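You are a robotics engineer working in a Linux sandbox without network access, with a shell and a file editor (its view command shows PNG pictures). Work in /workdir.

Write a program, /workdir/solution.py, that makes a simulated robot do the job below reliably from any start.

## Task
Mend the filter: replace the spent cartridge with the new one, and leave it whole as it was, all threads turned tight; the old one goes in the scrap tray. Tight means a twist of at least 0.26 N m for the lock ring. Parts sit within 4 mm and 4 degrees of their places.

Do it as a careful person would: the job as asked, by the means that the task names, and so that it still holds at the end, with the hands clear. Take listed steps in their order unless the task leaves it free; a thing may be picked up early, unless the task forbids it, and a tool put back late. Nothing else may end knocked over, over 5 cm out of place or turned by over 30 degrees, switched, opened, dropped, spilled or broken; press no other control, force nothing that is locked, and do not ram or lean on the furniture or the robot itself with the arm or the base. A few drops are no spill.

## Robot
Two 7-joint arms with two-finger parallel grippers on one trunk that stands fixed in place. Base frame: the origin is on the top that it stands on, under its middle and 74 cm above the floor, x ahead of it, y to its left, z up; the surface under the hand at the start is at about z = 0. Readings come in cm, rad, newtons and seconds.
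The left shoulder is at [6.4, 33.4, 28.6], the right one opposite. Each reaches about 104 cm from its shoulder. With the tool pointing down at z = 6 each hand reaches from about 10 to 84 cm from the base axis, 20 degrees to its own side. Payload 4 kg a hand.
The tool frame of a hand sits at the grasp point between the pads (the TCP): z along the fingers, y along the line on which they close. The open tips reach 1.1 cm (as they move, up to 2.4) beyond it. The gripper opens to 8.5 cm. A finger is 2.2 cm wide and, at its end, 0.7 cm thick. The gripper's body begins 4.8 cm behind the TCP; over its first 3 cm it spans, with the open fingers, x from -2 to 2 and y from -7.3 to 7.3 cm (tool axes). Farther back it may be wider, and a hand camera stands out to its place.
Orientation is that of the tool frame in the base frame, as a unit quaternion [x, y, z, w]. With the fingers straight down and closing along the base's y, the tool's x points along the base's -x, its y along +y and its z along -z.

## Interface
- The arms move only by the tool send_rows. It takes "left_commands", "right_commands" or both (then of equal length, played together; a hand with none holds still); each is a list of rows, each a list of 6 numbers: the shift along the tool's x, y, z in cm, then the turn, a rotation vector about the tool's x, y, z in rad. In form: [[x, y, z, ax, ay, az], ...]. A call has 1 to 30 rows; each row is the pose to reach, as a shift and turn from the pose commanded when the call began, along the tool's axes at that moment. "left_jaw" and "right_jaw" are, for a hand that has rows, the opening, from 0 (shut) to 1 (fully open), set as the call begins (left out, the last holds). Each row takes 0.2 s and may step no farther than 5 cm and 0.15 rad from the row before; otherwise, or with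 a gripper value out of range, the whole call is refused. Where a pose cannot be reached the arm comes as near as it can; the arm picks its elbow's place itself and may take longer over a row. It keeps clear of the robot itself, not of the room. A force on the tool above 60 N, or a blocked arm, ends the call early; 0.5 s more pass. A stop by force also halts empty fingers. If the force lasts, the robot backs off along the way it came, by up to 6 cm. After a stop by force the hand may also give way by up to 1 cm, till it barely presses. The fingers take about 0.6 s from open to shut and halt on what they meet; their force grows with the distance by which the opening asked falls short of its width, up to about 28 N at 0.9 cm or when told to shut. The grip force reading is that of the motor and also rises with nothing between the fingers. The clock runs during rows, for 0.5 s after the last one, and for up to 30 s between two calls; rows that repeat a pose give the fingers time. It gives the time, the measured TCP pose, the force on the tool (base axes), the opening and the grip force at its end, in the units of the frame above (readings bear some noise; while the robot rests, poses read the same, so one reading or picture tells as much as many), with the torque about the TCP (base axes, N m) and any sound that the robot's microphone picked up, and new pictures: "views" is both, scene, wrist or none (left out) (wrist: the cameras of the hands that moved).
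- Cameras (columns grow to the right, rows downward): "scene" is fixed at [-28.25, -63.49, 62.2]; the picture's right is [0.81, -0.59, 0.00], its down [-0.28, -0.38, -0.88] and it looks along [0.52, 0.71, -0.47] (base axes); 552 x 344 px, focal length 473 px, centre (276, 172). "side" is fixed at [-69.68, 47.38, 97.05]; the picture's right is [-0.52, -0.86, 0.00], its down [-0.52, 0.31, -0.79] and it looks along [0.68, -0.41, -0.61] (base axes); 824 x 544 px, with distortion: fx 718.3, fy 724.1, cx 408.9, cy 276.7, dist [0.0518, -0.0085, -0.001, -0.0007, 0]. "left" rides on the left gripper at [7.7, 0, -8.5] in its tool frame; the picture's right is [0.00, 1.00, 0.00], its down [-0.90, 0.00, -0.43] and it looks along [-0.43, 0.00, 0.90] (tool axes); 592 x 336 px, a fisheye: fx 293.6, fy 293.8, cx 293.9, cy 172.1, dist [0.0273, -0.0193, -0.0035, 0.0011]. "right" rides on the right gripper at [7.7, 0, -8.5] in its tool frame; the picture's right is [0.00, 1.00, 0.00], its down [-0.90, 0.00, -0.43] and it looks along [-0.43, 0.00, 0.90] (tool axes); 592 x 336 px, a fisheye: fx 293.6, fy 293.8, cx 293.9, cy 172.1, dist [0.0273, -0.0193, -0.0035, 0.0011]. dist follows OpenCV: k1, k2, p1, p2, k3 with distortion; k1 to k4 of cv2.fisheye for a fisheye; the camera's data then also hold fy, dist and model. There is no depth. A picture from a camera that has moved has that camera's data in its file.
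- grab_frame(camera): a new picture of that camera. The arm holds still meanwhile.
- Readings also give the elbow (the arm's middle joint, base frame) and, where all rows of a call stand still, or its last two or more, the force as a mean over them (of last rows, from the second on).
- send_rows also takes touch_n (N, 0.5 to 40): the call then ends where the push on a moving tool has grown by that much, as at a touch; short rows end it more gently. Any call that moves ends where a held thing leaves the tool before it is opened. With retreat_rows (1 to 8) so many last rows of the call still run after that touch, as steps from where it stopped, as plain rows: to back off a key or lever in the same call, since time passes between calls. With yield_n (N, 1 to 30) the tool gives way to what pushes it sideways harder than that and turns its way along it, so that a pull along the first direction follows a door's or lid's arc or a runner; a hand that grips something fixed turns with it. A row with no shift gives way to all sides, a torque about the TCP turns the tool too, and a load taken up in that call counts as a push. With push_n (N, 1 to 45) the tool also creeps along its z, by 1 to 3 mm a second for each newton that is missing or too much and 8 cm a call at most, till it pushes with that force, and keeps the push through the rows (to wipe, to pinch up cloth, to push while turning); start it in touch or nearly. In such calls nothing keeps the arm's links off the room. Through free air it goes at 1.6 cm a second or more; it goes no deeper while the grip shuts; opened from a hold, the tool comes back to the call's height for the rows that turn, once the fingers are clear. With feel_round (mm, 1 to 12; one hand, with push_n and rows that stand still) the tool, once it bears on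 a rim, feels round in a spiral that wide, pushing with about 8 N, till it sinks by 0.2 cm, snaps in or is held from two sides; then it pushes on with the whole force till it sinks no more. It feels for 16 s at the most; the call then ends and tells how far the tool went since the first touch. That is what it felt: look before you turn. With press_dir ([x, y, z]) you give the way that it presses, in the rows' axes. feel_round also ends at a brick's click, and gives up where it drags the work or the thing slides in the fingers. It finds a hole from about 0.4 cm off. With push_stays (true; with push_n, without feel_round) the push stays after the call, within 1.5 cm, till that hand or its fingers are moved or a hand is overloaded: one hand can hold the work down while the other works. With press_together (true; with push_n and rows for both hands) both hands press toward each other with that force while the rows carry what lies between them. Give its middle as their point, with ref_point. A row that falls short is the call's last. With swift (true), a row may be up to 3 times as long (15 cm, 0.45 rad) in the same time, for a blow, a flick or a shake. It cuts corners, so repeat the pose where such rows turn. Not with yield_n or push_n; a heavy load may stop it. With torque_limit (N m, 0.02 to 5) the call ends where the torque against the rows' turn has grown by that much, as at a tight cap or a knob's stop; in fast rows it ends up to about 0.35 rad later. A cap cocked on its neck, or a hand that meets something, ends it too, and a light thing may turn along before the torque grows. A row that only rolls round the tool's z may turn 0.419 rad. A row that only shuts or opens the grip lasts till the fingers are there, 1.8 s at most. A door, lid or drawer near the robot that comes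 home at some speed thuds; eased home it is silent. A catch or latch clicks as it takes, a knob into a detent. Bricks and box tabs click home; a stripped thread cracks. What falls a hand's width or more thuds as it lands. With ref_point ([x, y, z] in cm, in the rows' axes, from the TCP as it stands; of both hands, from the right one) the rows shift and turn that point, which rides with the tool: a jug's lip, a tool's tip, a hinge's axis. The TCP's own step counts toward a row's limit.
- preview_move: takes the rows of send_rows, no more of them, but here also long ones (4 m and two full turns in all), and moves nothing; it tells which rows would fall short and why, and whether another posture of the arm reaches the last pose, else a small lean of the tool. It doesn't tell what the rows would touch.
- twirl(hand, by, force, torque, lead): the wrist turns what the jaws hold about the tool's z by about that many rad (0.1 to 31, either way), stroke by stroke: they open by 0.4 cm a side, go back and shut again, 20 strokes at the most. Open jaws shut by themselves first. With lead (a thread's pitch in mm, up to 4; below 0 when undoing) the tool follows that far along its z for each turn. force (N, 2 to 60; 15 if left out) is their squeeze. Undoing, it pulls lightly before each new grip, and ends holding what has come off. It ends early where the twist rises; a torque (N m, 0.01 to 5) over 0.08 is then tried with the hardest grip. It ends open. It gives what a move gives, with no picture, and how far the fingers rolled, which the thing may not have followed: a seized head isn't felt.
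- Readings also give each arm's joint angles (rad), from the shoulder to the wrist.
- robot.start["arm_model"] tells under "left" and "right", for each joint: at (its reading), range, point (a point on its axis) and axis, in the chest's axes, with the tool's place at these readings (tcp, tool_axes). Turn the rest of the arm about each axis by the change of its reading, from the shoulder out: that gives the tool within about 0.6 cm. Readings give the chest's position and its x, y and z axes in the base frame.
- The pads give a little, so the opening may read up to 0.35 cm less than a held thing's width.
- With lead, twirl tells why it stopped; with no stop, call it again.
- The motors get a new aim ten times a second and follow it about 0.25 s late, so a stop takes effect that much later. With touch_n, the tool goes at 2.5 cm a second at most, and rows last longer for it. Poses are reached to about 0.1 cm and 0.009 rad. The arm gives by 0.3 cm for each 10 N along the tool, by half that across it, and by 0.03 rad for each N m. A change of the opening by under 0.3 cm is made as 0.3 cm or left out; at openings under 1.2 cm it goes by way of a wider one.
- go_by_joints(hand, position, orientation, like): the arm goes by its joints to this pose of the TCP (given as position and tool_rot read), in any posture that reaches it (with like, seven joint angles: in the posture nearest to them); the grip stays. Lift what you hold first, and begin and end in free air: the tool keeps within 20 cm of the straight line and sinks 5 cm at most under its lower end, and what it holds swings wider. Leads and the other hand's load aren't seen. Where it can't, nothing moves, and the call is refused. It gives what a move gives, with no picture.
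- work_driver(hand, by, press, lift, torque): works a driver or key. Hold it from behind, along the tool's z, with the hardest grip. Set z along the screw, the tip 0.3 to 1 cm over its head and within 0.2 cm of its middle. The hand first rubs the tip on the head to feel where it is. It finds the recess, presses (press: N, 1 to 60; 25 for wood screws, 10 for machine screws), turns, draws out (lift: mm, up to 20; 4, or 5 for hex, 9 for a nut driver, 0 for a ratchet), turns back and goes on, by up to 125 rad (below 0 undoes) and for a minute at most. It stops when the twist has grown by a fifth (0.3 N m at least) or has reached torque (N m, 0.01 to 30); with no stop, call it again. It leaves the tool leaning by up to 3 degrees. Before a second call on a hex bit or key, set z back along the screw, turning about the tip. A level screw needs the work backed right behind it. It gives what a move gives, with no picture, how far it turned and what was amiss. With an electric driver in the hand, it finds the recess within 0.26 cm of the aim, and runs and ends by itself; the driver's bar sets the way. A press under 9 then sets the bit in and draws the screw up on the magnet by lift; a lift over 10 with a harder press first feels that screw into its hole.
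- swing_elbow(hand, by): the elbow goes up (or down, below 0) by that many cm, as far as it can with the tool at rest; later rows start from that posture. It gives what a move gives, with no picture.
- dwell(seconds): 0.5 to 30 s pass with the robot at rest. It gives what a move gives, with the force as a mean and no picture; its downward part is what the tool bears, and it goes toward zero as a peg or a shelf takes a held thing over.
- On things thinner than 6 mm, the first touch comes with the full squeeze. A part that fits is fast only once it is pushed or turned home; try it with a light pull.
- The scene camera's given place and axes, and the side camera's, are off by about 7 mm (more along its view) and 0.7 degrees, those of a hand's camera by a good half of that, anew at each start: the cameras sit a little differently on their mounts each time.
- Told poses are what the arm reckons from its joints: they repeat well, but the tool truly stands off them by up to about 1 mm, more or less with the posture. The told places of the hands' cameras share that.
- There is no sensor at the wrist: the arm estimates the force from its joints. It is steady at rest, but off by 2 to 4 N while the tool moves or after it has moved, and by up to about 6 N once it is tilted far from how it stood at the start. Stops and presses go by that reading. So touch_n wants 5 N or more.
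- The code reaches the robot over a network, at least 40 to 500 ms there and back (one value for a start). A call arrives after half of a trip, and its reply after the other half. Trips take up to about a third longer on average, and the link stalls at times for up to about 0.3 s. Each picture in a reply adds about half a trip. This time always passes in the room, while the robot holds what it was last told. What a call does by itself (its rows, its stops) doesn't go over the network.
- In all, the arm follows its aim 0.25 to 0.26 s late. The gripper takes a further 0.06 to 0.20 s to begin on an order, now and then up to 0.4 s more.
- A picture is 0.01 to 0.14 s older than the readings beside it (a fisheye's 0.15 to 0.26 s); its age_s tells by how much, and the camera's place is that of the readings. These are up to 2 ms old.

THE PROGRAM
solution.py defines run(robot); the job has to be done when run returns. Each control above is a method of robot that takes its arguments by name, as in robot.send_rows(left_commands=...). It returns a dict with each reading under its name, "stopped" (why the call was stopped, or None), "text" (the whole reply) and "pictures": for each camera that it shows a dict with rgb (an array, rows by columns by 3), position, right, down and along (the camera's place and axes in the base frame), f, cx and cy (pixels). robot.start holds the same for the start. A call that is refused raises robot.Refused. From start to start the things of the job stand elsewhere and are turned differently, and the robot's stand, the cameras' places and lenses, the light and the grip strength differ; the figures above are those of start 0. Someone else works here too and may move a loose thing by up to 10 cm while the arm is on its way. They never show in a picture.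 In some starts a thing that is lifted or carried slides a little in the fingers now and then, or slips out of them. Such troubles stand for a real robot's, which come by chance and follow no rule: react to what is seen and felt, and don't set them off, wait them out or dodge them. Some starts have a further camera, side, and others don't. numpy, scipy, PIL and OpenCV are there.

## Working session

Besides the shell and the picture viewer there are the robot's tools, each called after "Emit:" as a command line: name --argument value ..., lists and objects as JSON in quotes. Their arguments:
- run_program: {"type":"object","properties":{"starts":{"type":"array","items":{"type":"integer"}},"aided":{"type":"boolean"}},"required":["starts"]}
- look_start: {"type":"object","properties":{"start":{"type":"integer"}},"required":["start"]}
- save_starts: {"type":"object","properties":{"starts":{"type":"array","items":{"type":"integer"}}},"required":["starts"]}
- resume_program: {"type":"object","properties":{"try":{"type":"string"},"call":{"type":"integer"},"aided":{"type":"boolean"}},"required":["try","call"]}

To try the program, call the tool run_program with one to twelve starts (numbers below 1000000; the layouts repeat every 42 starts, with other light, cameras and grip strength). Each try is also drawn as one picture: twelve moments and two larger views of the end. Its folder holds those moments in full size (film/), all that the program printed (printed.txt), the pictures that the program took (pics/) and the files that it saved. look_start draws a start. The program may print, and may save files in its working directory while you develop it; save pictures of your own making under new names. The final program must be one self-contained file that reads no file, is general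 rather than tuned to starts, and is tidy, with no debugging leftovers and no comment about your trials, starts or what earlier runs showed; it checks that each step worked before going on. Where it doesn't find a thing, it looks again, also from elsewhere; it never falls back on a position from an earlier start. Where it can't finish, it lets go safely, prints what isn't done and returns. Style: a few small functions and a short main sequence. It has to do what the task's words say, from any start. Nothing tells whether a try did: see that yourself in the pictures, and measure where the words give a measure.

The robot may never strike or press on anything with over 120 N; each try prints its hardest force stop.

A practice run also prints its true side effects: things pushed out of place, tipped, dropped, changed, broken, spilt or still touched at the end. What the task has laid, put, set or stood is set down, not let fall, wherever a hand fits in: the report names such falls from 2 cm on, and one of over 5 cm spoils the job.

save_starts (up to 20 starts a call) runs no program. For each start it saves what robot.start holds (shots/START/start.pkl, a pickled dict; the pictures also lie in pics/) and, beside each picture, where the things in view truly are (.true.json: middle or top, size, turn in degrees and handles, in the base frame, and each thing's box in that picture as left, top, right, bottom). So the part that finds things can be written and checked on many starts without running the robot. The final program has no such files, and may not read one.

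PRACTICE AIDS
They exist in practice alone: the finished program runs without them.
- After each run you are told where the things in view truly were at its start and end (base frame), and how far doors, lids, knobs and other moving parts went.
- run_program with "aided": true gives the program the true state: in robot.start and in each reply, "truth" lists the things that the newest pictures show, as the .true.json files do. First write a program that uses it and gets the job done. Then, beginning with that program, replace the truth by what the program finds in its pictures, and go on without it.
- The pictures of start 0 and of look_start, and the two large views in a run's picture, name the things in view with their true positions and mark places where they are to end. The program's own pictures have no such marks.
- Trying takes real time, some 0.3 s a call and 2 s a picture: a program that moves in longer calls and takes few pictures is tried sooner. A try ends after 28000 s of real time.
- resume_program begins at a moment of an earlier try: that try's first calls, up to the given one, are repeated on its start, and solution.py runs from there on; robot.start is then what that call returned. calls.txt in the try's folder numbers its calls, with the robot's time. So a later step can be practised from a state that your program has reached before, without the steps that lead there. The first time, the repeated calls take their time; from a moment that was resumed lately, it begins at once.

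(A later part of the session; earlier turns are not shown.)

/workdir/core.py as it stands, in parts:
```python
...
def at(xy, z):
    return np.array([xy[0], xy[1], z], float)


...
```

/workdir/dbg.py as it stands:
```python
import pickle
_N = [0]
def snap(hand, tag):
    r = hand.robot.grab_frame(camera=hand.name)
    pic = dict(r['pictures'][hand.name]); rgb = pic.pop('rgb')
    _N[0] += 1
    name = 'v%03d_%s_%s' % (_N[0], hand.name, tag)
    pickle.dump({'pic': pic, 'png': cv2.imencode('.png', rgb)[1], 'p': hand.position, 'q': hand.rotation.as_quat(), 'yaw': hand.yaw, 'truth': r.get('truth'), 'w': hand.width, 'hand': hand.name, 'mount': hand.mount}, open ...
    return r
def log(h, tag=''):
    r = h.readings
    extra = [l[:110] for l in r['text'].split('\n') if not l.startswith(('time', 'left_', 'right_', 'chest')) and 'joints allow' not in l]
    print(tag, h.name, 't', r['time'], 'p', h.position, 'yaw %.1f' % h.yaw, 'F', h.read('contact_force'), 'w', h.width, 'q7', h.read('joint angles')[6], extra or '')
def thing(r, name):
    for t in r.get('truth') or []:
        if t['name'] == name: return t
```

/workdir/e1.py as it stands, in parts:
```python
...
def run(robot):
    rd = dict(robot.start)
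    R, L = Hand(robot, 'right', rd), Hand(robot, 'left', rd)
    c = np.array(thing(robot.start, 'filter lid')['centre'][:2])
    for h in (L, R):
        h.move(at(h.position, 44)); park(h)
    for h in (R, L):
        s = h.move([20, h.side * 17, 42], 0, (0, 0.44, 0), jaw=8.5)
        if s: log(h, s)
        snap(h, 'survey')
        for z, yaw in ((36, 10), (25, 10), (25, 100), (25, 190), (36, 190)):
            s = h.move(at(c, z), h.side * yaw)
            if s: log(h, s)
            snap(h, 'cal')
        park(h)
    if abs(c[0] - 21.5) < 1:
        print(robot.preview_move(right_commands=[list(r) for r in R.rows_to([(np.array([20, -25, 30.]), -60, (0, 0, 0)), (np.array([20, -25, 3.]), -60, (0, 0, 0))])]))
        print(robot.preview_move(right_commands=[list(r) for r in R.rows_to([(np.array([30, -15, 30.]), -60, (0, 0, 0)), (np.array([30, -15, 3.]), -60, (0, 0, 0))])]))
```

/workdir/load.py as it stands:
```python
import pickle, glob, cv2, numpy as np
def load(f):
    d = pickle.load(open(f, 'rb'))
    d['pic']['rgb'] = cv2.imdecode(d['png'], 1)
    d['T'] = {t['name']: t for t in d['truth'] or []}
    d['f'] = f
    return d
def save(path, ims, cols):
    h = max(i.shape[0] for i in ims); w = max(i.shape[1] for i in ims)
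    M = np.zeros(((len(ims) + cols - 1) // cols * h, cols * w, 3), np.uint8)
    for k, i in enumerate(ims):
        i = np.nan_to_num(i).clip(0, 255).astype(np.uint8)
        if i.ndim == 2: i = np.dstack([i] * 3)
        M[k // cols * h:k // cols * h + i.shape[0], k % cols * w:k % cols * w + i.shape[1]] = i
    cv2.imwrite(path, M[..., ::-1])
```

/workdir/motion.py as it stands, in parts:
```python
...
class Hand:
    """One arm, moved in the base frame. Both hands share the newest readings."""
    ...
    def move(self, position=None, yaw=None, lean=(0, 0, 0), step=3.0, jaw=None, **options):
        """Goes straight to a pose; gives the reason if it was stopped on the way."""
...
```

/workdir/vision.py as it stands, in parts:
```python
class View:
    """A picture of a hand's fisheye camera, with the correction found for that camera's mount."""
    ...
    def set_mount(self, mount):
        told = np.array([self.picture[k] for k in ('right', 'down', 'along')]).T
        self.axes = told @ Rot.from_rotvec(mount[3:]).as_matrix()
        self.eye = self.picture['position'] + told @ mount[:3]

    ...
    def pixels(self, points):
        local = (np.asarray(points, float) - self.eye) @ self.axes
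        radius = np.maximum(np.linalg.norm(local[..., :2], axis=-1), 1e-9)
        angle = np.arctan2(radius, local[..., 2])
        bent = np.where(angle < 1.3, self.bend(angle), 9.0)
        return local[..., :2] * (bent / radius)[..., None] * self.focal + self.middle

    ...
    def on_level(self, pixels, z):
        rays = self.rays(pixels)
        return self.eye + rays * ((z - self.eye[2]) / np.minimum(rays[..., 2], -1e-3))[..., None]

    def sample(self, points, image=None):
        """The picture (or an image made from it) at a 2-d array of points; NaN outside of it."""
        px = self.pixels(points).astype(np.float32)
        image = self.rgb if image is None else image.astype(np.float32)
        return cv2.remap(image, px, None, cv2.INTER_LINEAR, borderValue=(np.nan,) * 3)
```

View /workdir/v/a.png

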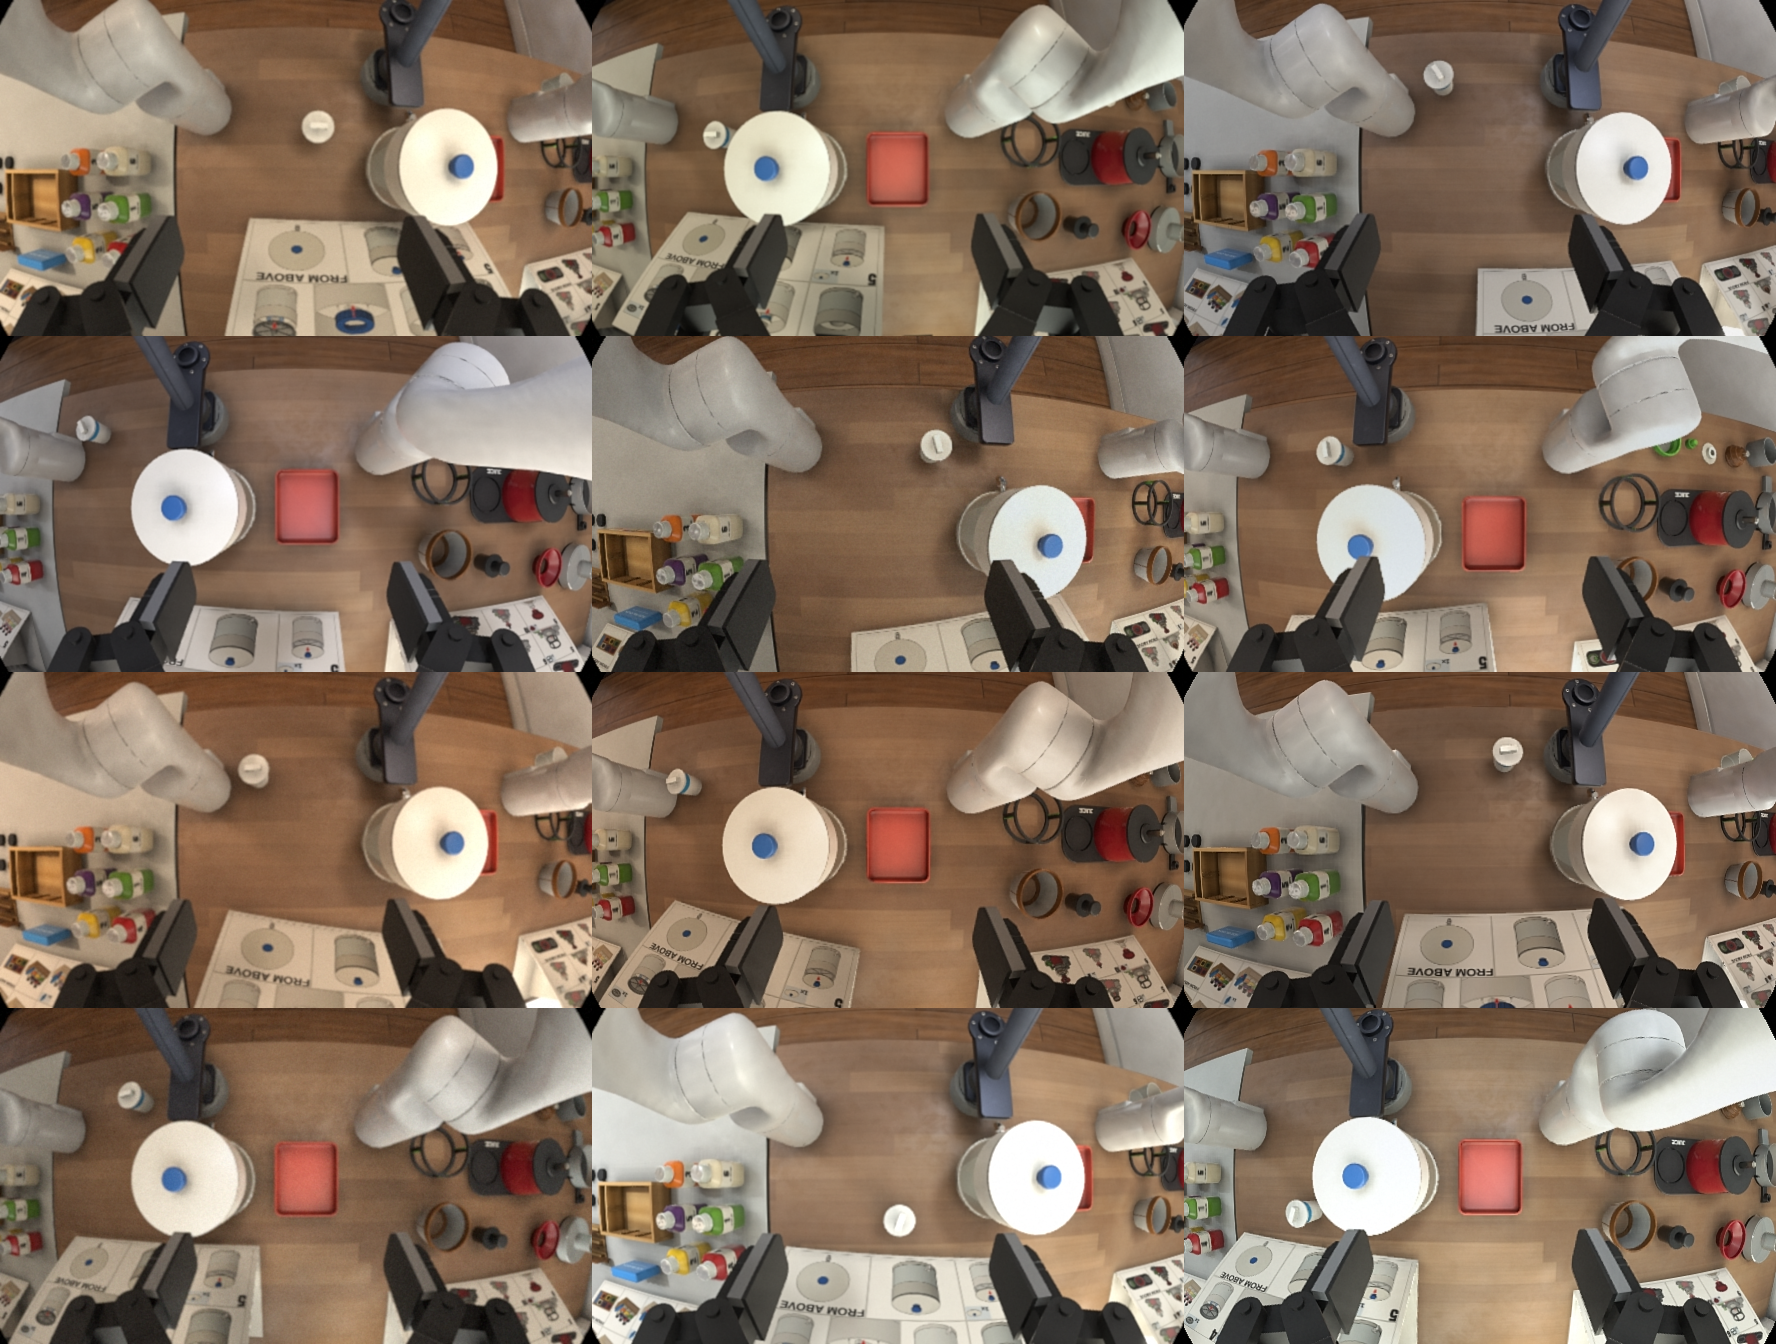

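```bash
cd /workdir; cat > t1.py <<'E'
from load import *; from core import *
xs=np.arange(-15,50,0.25); ys=np.arange(-45,50,0.25)
G=np.stack(list(np.meshgrid(xs,ys,indexing='ij'))+[np.zeros((len(xs),len(ys)))],-1)
ims=[]
for s in (25,28,29,7,5,16):
    row=[]
    for f in sorted(glob.glob(f'runs/014_start{s}/v*survey.pkl')):
        v=View(load(f)['pic'])
        im=v.sample(G,cv2.GaussianBlur(v.rgb,(0,0),1))
        l=np.log(im+4)
        warm=l[...,0]-l[...,2]; red=l[...,0]-2*l[...,1]+l[...,2]
        zone=(np.abs(G[...,1])<30)&(G[...,0]>-5)&(G[...,0]<30)
        print(s,np.nanpercentile(warm[zone],[5,15,25,50,75,90]).round(2),np.nanpercentile(red[zone],[5,15,25,50,75,90]).round(2))
        row+=[warm*250]
        if 'right' in f: first=im
    ims+=[first]+row+[red*400+100]
save('v/a.png',ims,4)
E
python3 t1.py
```

```text
25 [0.05 0.14 0.21 0.54 0.59 0.62] [-0.1  -0.07 -0.06 -0.03 -0.02  0.  ]
25 [0.08 0.14 0.18 0.51 0.57 0.63] [-0.11 -0.1  -0.09 -0.07 -0.05  0.02]
28 [-0.01  0.03  0.09  0.4   0.44  0.46] [-0.02 -0.02 -0.01  0.02  0.03  0.06]
28 [-0.05  0.03  0.09  0.39  0.45  0.5 ] [-0.01  0.    0.02  0.04  0.06  0.13]
29 [-0.02  0.03  0.24  0.53  0.55  0.57] [-0.06 -0.05 -0.05 -0.03 -0.    0.02]
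29 [-0.04  0.03  0.25  0.51  0.56  0.61] [-0.05 -0.04 -0.03 -0.01  0.01  0.08]
7 [0.09 0.19 0.31 0.64 0.68 0.7 ] [-0.09 -0.05 -0.03 -0.01  0.01  0.03]
7 [0.16 0.23 0.28 0.65 0.7  0.74] [-0.05 -0.04 -0.03 -0.01  0.01  0.09]
5 [0.05 0.1  0.16 0.49 0.52 0.54] [-0.03 -0.03 -0.02  0.01  0.02  0.03]
5 [0.08 0.14 0.18 0.53 0.59 0.64] [-0.05 -0.04 -0.03 -0.01  0.01  0.08]
16 [-0.01  0.    0.07  0.41  0.45  0.47] [-0.05 -0.04 -0.02 -0.01  0.    0.02]
16 [-0.04 -0.    0.04  0.37  0.43  0.47] [-0.07 -0.05 -0.04 -0.02 -0.    0.05]
```

View /workdir/v/a.png

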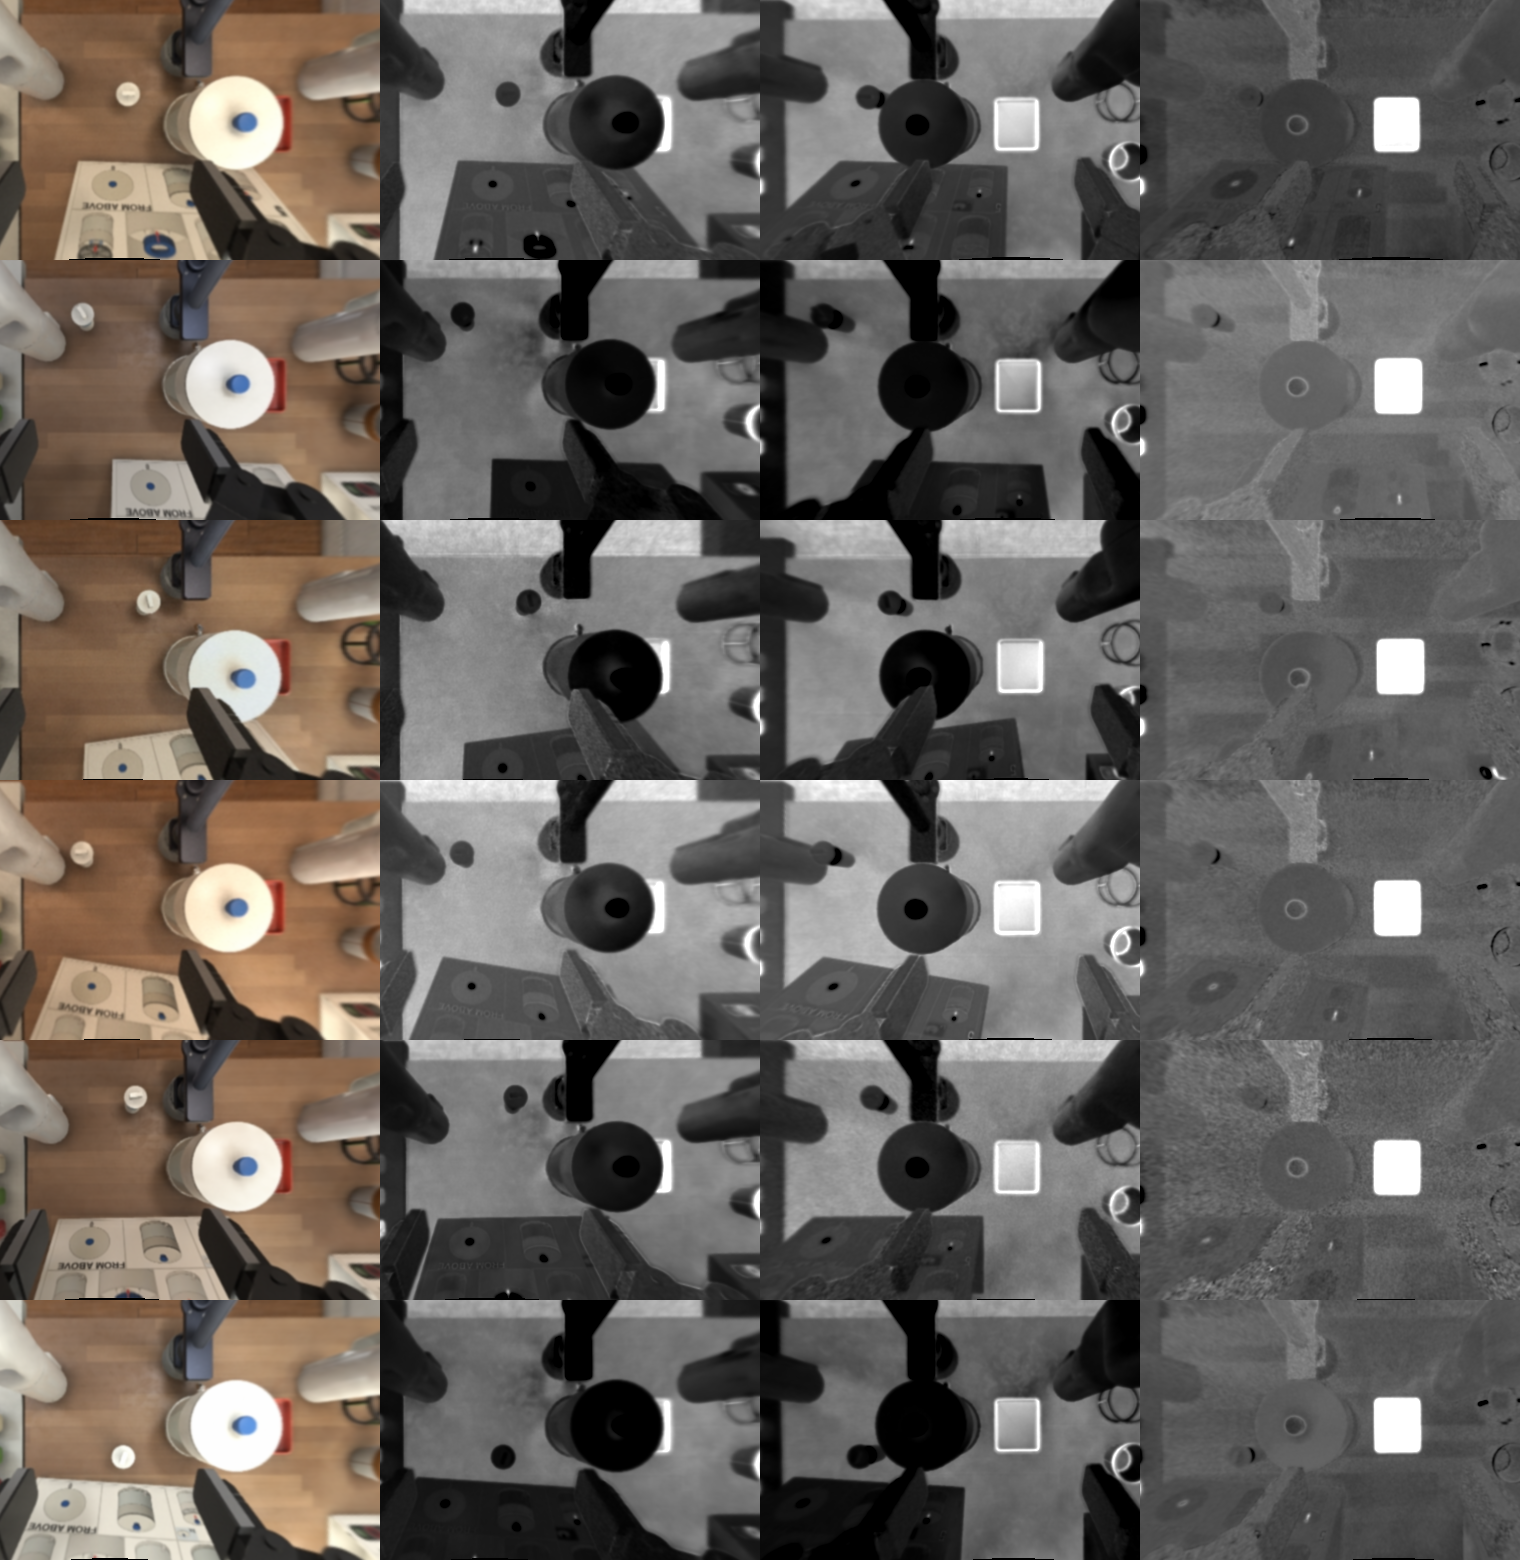

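```bash
cd /workdir; cat > t1.py <<'E'
from load import *; from core import *
def edges(v,c,r,span,img):
    a=np.radians(np.arange(0,360,4.)); d=np.stack([np.cos(a),np.sin(a),0*a],-1)
    rr=r+np.linspace(-span,span,41)
    P=c+d[:,None]*rr[None,:,None]
    s=v.sample(P,img)
    g=-ndimage.gaussian_filter1d(s,1.5,axis=1,order=1)
    ok=np.isfinite(g).all(1); g=np.nan_to_num(g)
    k=g.argmax(1); ok&=(k>0)&(k<40); k=k.clip(1,39); i=np.arange(len(a))
    off=0.5*(g[i,k-1]-g[i,k+1])/np.minimum(g[i,k-1]-2*g[i,k]+g[i,k+1],-1e-6)
    P=c+d*(r-span+(k+off)*span/20)[:,None]
    ok&=g[i,k]>0.25*np.percentile(g[i,k],70)
    return v.pixels(P[ok])
def blue(v):
    return (v.rgb[...,2]-v.rgb[...,0])
ims=[]
for s in (25,28,29,7,5,16):
  for h in ('right','left'):
    D=[load(f) for f in sorted(glob.glob(f'runs/014_start{s}/v*{h}_cal.pkl'))]
    V=[View(d['pic']) for d in D]
    c=np.array(D[0]['T']['filter lid']['centre'])
    x=np.r_[np.zeros(6),c[:2],7.4,17.9]
    for span in (1.2,0.5):
        for v in V: v.set_mount(x[:6])
        E=[edges(v,at(x[6:8],x[9]),x[8],span,v.rgb.mean(2)) for v in V]
        def res(x):
            o=[]
            for v,e in zip(V,E):
                v.set_mount(x[:6]); o.append(np.linalg.norm(v.on_level(e,x[9])[:,:2]-x[6:8],axis=1)-x[8])
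            return np.r_[np.concatenate(o)/0.03,x[:3]/0.3,x[3:6]/0.006,(x[9]-17.9)/.02]
        r=least_squares(res,x,loss='cauchy',f_scale=2); x=r.x
    print(s,h,'mount',x[:3].round(2),np.degrees(x[3:6]).round(2),'c err',(x[6:8]-c[:2]).round(3),'r,z',x[8:].round(3),'res',(np.percentile(abs(r.fun),[50,80,90])*0.03).round(3))
    if h=='right' and s in (25,16,5):
        for v,e in list(zip(V,E))[1:4]:
            im=v.rgb.astype(np.uint8).copy()
            for p in e: cv2.circle(im,tuple(p.round().astype(int)),1,(255,0,255),-1)
            ims.append(im)
save('v/a.png',ims,3)
E
python3 t1.py
```

```text
25 right mount [0.17 0.3  1.31] [-0.26 -0.    0.02] c err [-0.037 -0.144] r,z [ 7.425 17.903] res [0.015 0.029 0.035]
25 left mount [ 0.33  0.14 -0.8 ] [-0.37  0.07  0.17] c err [-0.001 -0.005] r,z [ 7.427 17.898] res [0.011 0.021 0.034]
28 right mount [ 0.16  0.22 -0.45] [-0.19  0.1   0.34] c err [ 0.084 -0.037] r,z [ 7.429 17.896] res [0.012 0.024 0.037]
28 left mount [ 0.09 -0.25 -0.16] [-0.34  0.12 -0.1 ] c err [-0.032  0.025] r,z [ 7.408 17.899] res [0.011 0.022 0.033]
29 right mount [0.19 0.03 0.99] [-0.25  0.35 -0.03] c err [0.117 0.08 ] r,z [ 7.446 17.9  ] res [0.011 0.023 0.03 ]
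29 left mount [-0.18  0.12  0.24] [-0.09 -0.27  0.07] c err [-0.014 -0.034] r,z [ 7.414 17.9  ] res [0.012 0.022 0.03 ]
7 right mount [ 0.13 -0.39 -0.47] [-0.23  0.45  0.05] c err [ 0.132 -0.024] r,z [ 7.417 17.899] res [0.015 0.031 0.045]
7 left mount [ 0.4  -0.57 -0.22] [-0.15 -0.07 -0.08] c err [-0.089 -0.062] r,z [ 7.419 17.9  ] res [0.011 0.024 0.036]
5 right mount [-0.57 -0.23  0.09] [0.07 0.03 0.59] c err [-0.069  0.051] r,z [ 7.413 17.902] res [0.015 0.03  0.041]
5 left mount [ 0.16 -0.2  -0.59] [-0.06  0.09  0.24] c err [ 0.102 -0.007] r,z [ 7.447 17.898] res [0.013 0.026 0.035]
16 right mount [-0.13 -0.16  0.53] [-0.21  0.11  0.1 ] c err [0.004 0.136] r,z [ 7.44  17.901] res [0.01  0.021 0.029]
16 left mount [0.18 0.02 0.38] [-0.38  0.31  0.06] c err [0.122 0.011] r,z [ 7.397 17.896] res [0.016 0.031 0.04 ]
```

View /workdir/v/a.png

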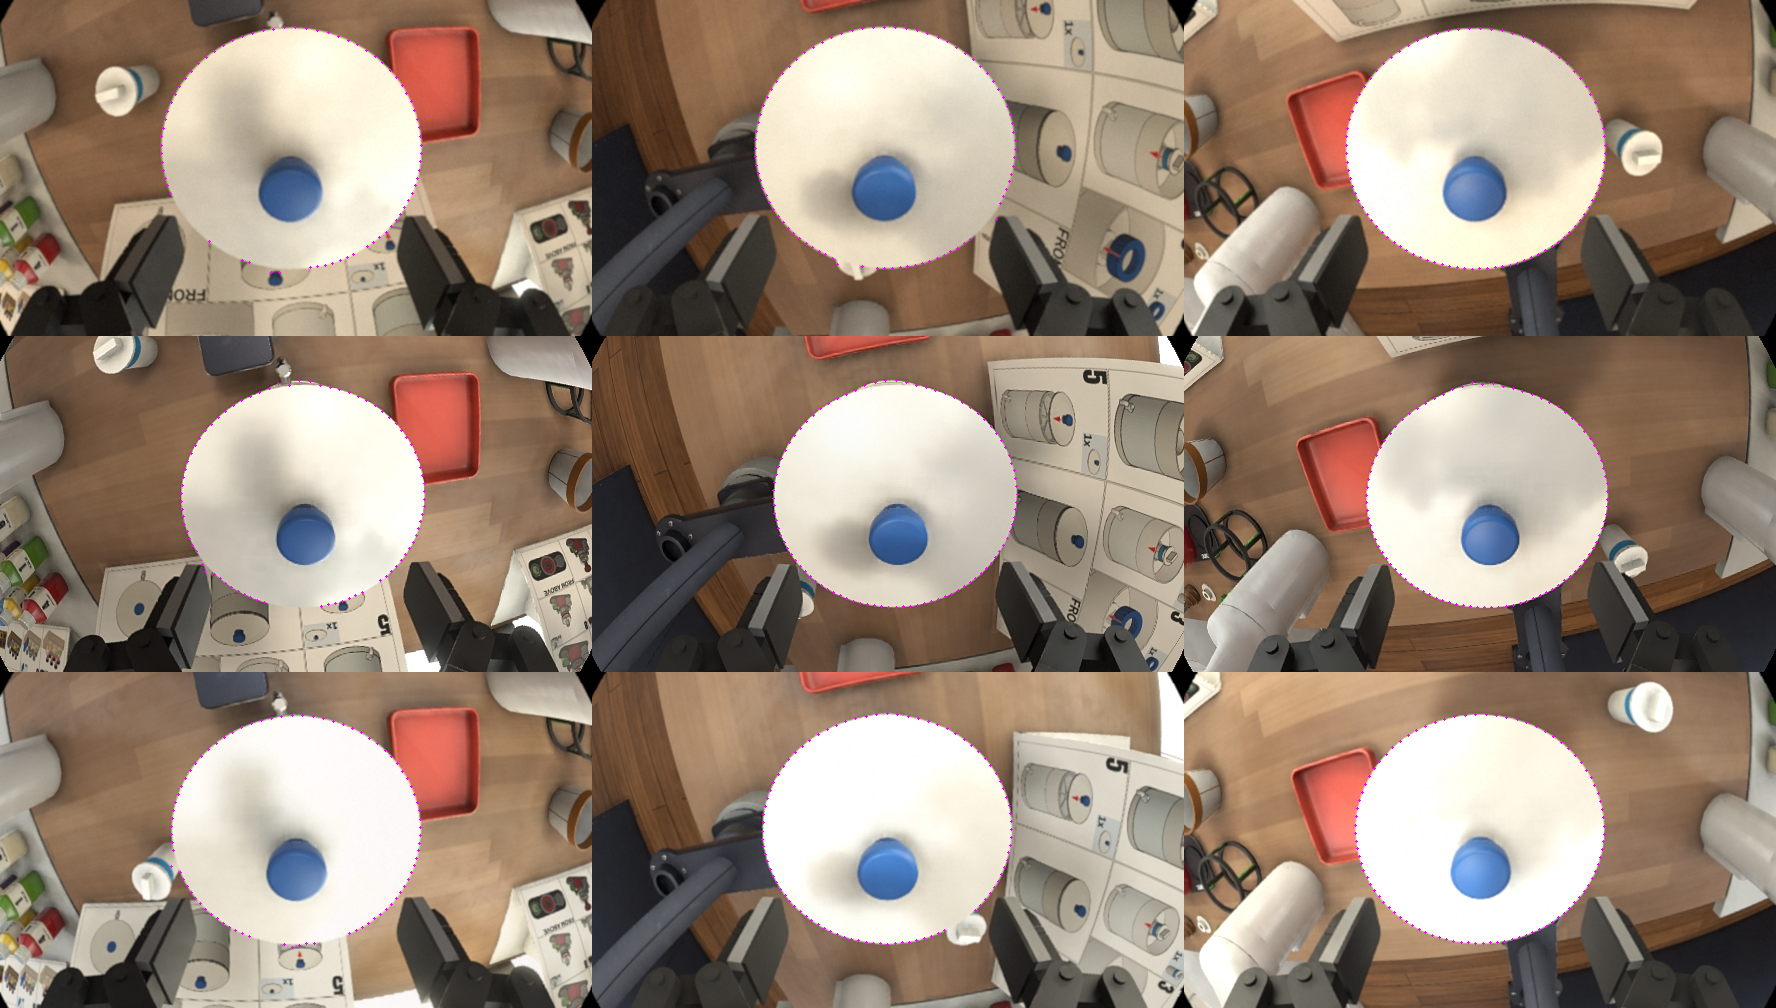

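```bash
cd /workdir
cat > e1.py <<'E'
def run(robot):
    rd = dict(robot.start)
    R, L = Hand(robot, 'right', rd), Hand(robot, 'left', rd)
    for h in (L, R):
        h.move(at(h.position, 44)); h.move(at([38, h.side * 42], 44), h.side * 60)
    L.move([28, 12, 36], 0, jaw=3); log(L)
    R.move([36, -22, 36], -90); log(R)
    R.move([28, -14, 38], -90, (0.8, 0, 0), jaw=0); log(R)
    R.move([28, -18, 38], 90 - 180, (0.8, 0, 0)); log(R)
    for yaw, w in ((0, 3), (90, 3), (180, 3), (90, 7.5), (90, 0)):
        L.move([28, 12, 36], yaw, jaw=w); log(L); snap(R, 'hand')
E
cat > e1.py <<'E'
def run(robot):
    rd = dict(robot.start)
    R, L = Hand(robot, 'right', rd), Hand(robot, 'left', rd)
    for h in (L, R):
        h.move(at(h.position, 44)); h.move(at([38, h.side * 42], 44), h.side * 60)
    L.move([36, 22, 36], 0, jaw=3); log(L)
    R.move([36, -12, 38], 0); log(R); R.move([36, -12, 38], 60, jaw=8.5); log(R)
    R.move([36, -6, 38], 60, (0.8, 0, 0)); log(R)
    for yaw, w in ((0, 3), (90, 3), (180, 3), (90, 7.5), (90, 0)):
        L.move([36, 22, 36], yaw, jaw=w); log(L); snap(R, 'hand')
E
cat motion.py dbg.py e1.py > solution.py
```

```text
(no output)
```

Emit:
run_program --starts '[2]'

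```text
start 2: the program ran to its end; ended at 37 s after 18 calls; force stops 0; side effects: none; picture: runs/015_start2/film.png
truly, at the start (base frame, cm): new cartridge middle [18.5, -11.5, 4.3], turned -39.0 degrees; grit sieve middle [21.5, 3.0, 16.6], turned -90.0 degrees; filter lid middle [21.5, 3.0, 18.9], turned -90.0 degrees; scrap top [21.5, 19.5, 0.4], turned -90.0 degrees; leaflet middle [44.3, 1.8, 13.3], turned -81.0 degrees; water filter middle [20.0, 3.0, 8.6], turned -90.0 degrees; strainer basket middle [30.0, 44.5, 3.7], turned -90.0 degrees; leaflet middle [52.8, 57.0, 13.3], turned -90.0 degrees; pusher middle [33.0, 56.0, 4.5], turned -90.0 degrees
truly, at the end (base frame, cm): new cartridge middle [18.5, -11.5, 4.3], turned -39.0 degrees; grit sieve middle [21.5, 3.0, 16.6], turned -90.0 degrees; filter lid middle [21.5, 3.0, 18.9], turned -90.0 degrees; scrap top [21.5, 19.5, 0.4], turned -90.0 degrees; leaflet middle [44.3, 1.8, 13.3], turned -81.0 degrees; water filter middle [20.0, 3.0, 8.6], turned -90.0 degrees; scrap tray middle [21.5, 19.5, 1.3], turned -90.0 degrees; strainer basket middle [30.0, 44.5, 3.7], turned -90.0 degrees; wiper frame middle [16.0, 44.5, 3.0], turned -90.0 degrees
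 left t 12.6 p [35.97 21.96 35.99] yaw 0.5 F [-0.5  0.9 -1.7] w 3.04 q7 2.377 
 right t 15.9 p [ 36.09 -12.01  37.91] yaw -0.3 F [-0.6 -1.4  2. ] w 8.52 q7 2.487 
 right t 19.2 p [ 36.04 -12.    38.05] yaw 60.3 F [ 0.4 -2.3  2.6] w 8.52 q7 3.063 
 right t 21.7 p [35.98 -6.   37.98] yaw 60.0 F [ 1.6 -1.   2.8] w 8.52 q7 2.777 
 left t 23.1 p [36.03 22.05 36.  ] yaw -0.0 F [-1.   0.6 -1.6] w 3.04 q7 2.388 
 left t 27.1 p [35.97 21.97 36.02] yaw 89.5 F [0.2 0.8 0.2] w 3.04 q7 1.127 
 left t 31.1 p [36.03 22.01 35.99] yaw 180.2 F [-0.8  0.5  0.8] w 3.04 q7 -0.4 
 left t 35.1 p [36.05 21.97 36.  ] yaw 90.2 F [-0.8  0.9 -0.6] w 7.51 q7 1.122 
 left t 36.7 p [35.98 22.05 35.98] yaw 89.7 F [-0.6  0.9 -0.7] w 0.0 q7 1.136
```

```bash
cd /workdir; cat > t1.py <<'E'
from load import *; from core import *
xs=np.arange(-14,14,0.05); zs=np.arange(30,-4,-0.05)
Z,X=np.meshgrid(zs,xs,indexing='ij')
G=np.stack([36+X,22+0*X,36+Z],-1)
ims=[]
for f in sorted(glob.glob(f'runs/015_start2/v*hand.pkl')):
    v=View(load(f)['pic']); print(v.eye)
    im=np.nan_to_num(255*(v.sample(G)/255)**0.6).astype(np.uint8).copy()
    for x in range(-10,11,5): cv2.line(im,(int((x+14)*20),0),(int((x+14)*20),680),(255,0,0),1)
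    for z in range(0,30,5): cv2.line(im,(0,int((30-z)*20)),(560,int((30-z)*20)),(255,0,0),1)
    ims.append(cv2.resize(im,None,fx=.7,fy=.7,interpolation=cv2.INTER_AREA))
save('v/a.png',ims,5)
E
python3 t1.py
```

```text
[ 32.07 -16.76  39.13]
[ 32.08 -16.76  39.13]
[ 32.08 -16.76  39.13]
[ 32.07 -16.76  39.13]
[ 32.07 -16.76  39.13]
```

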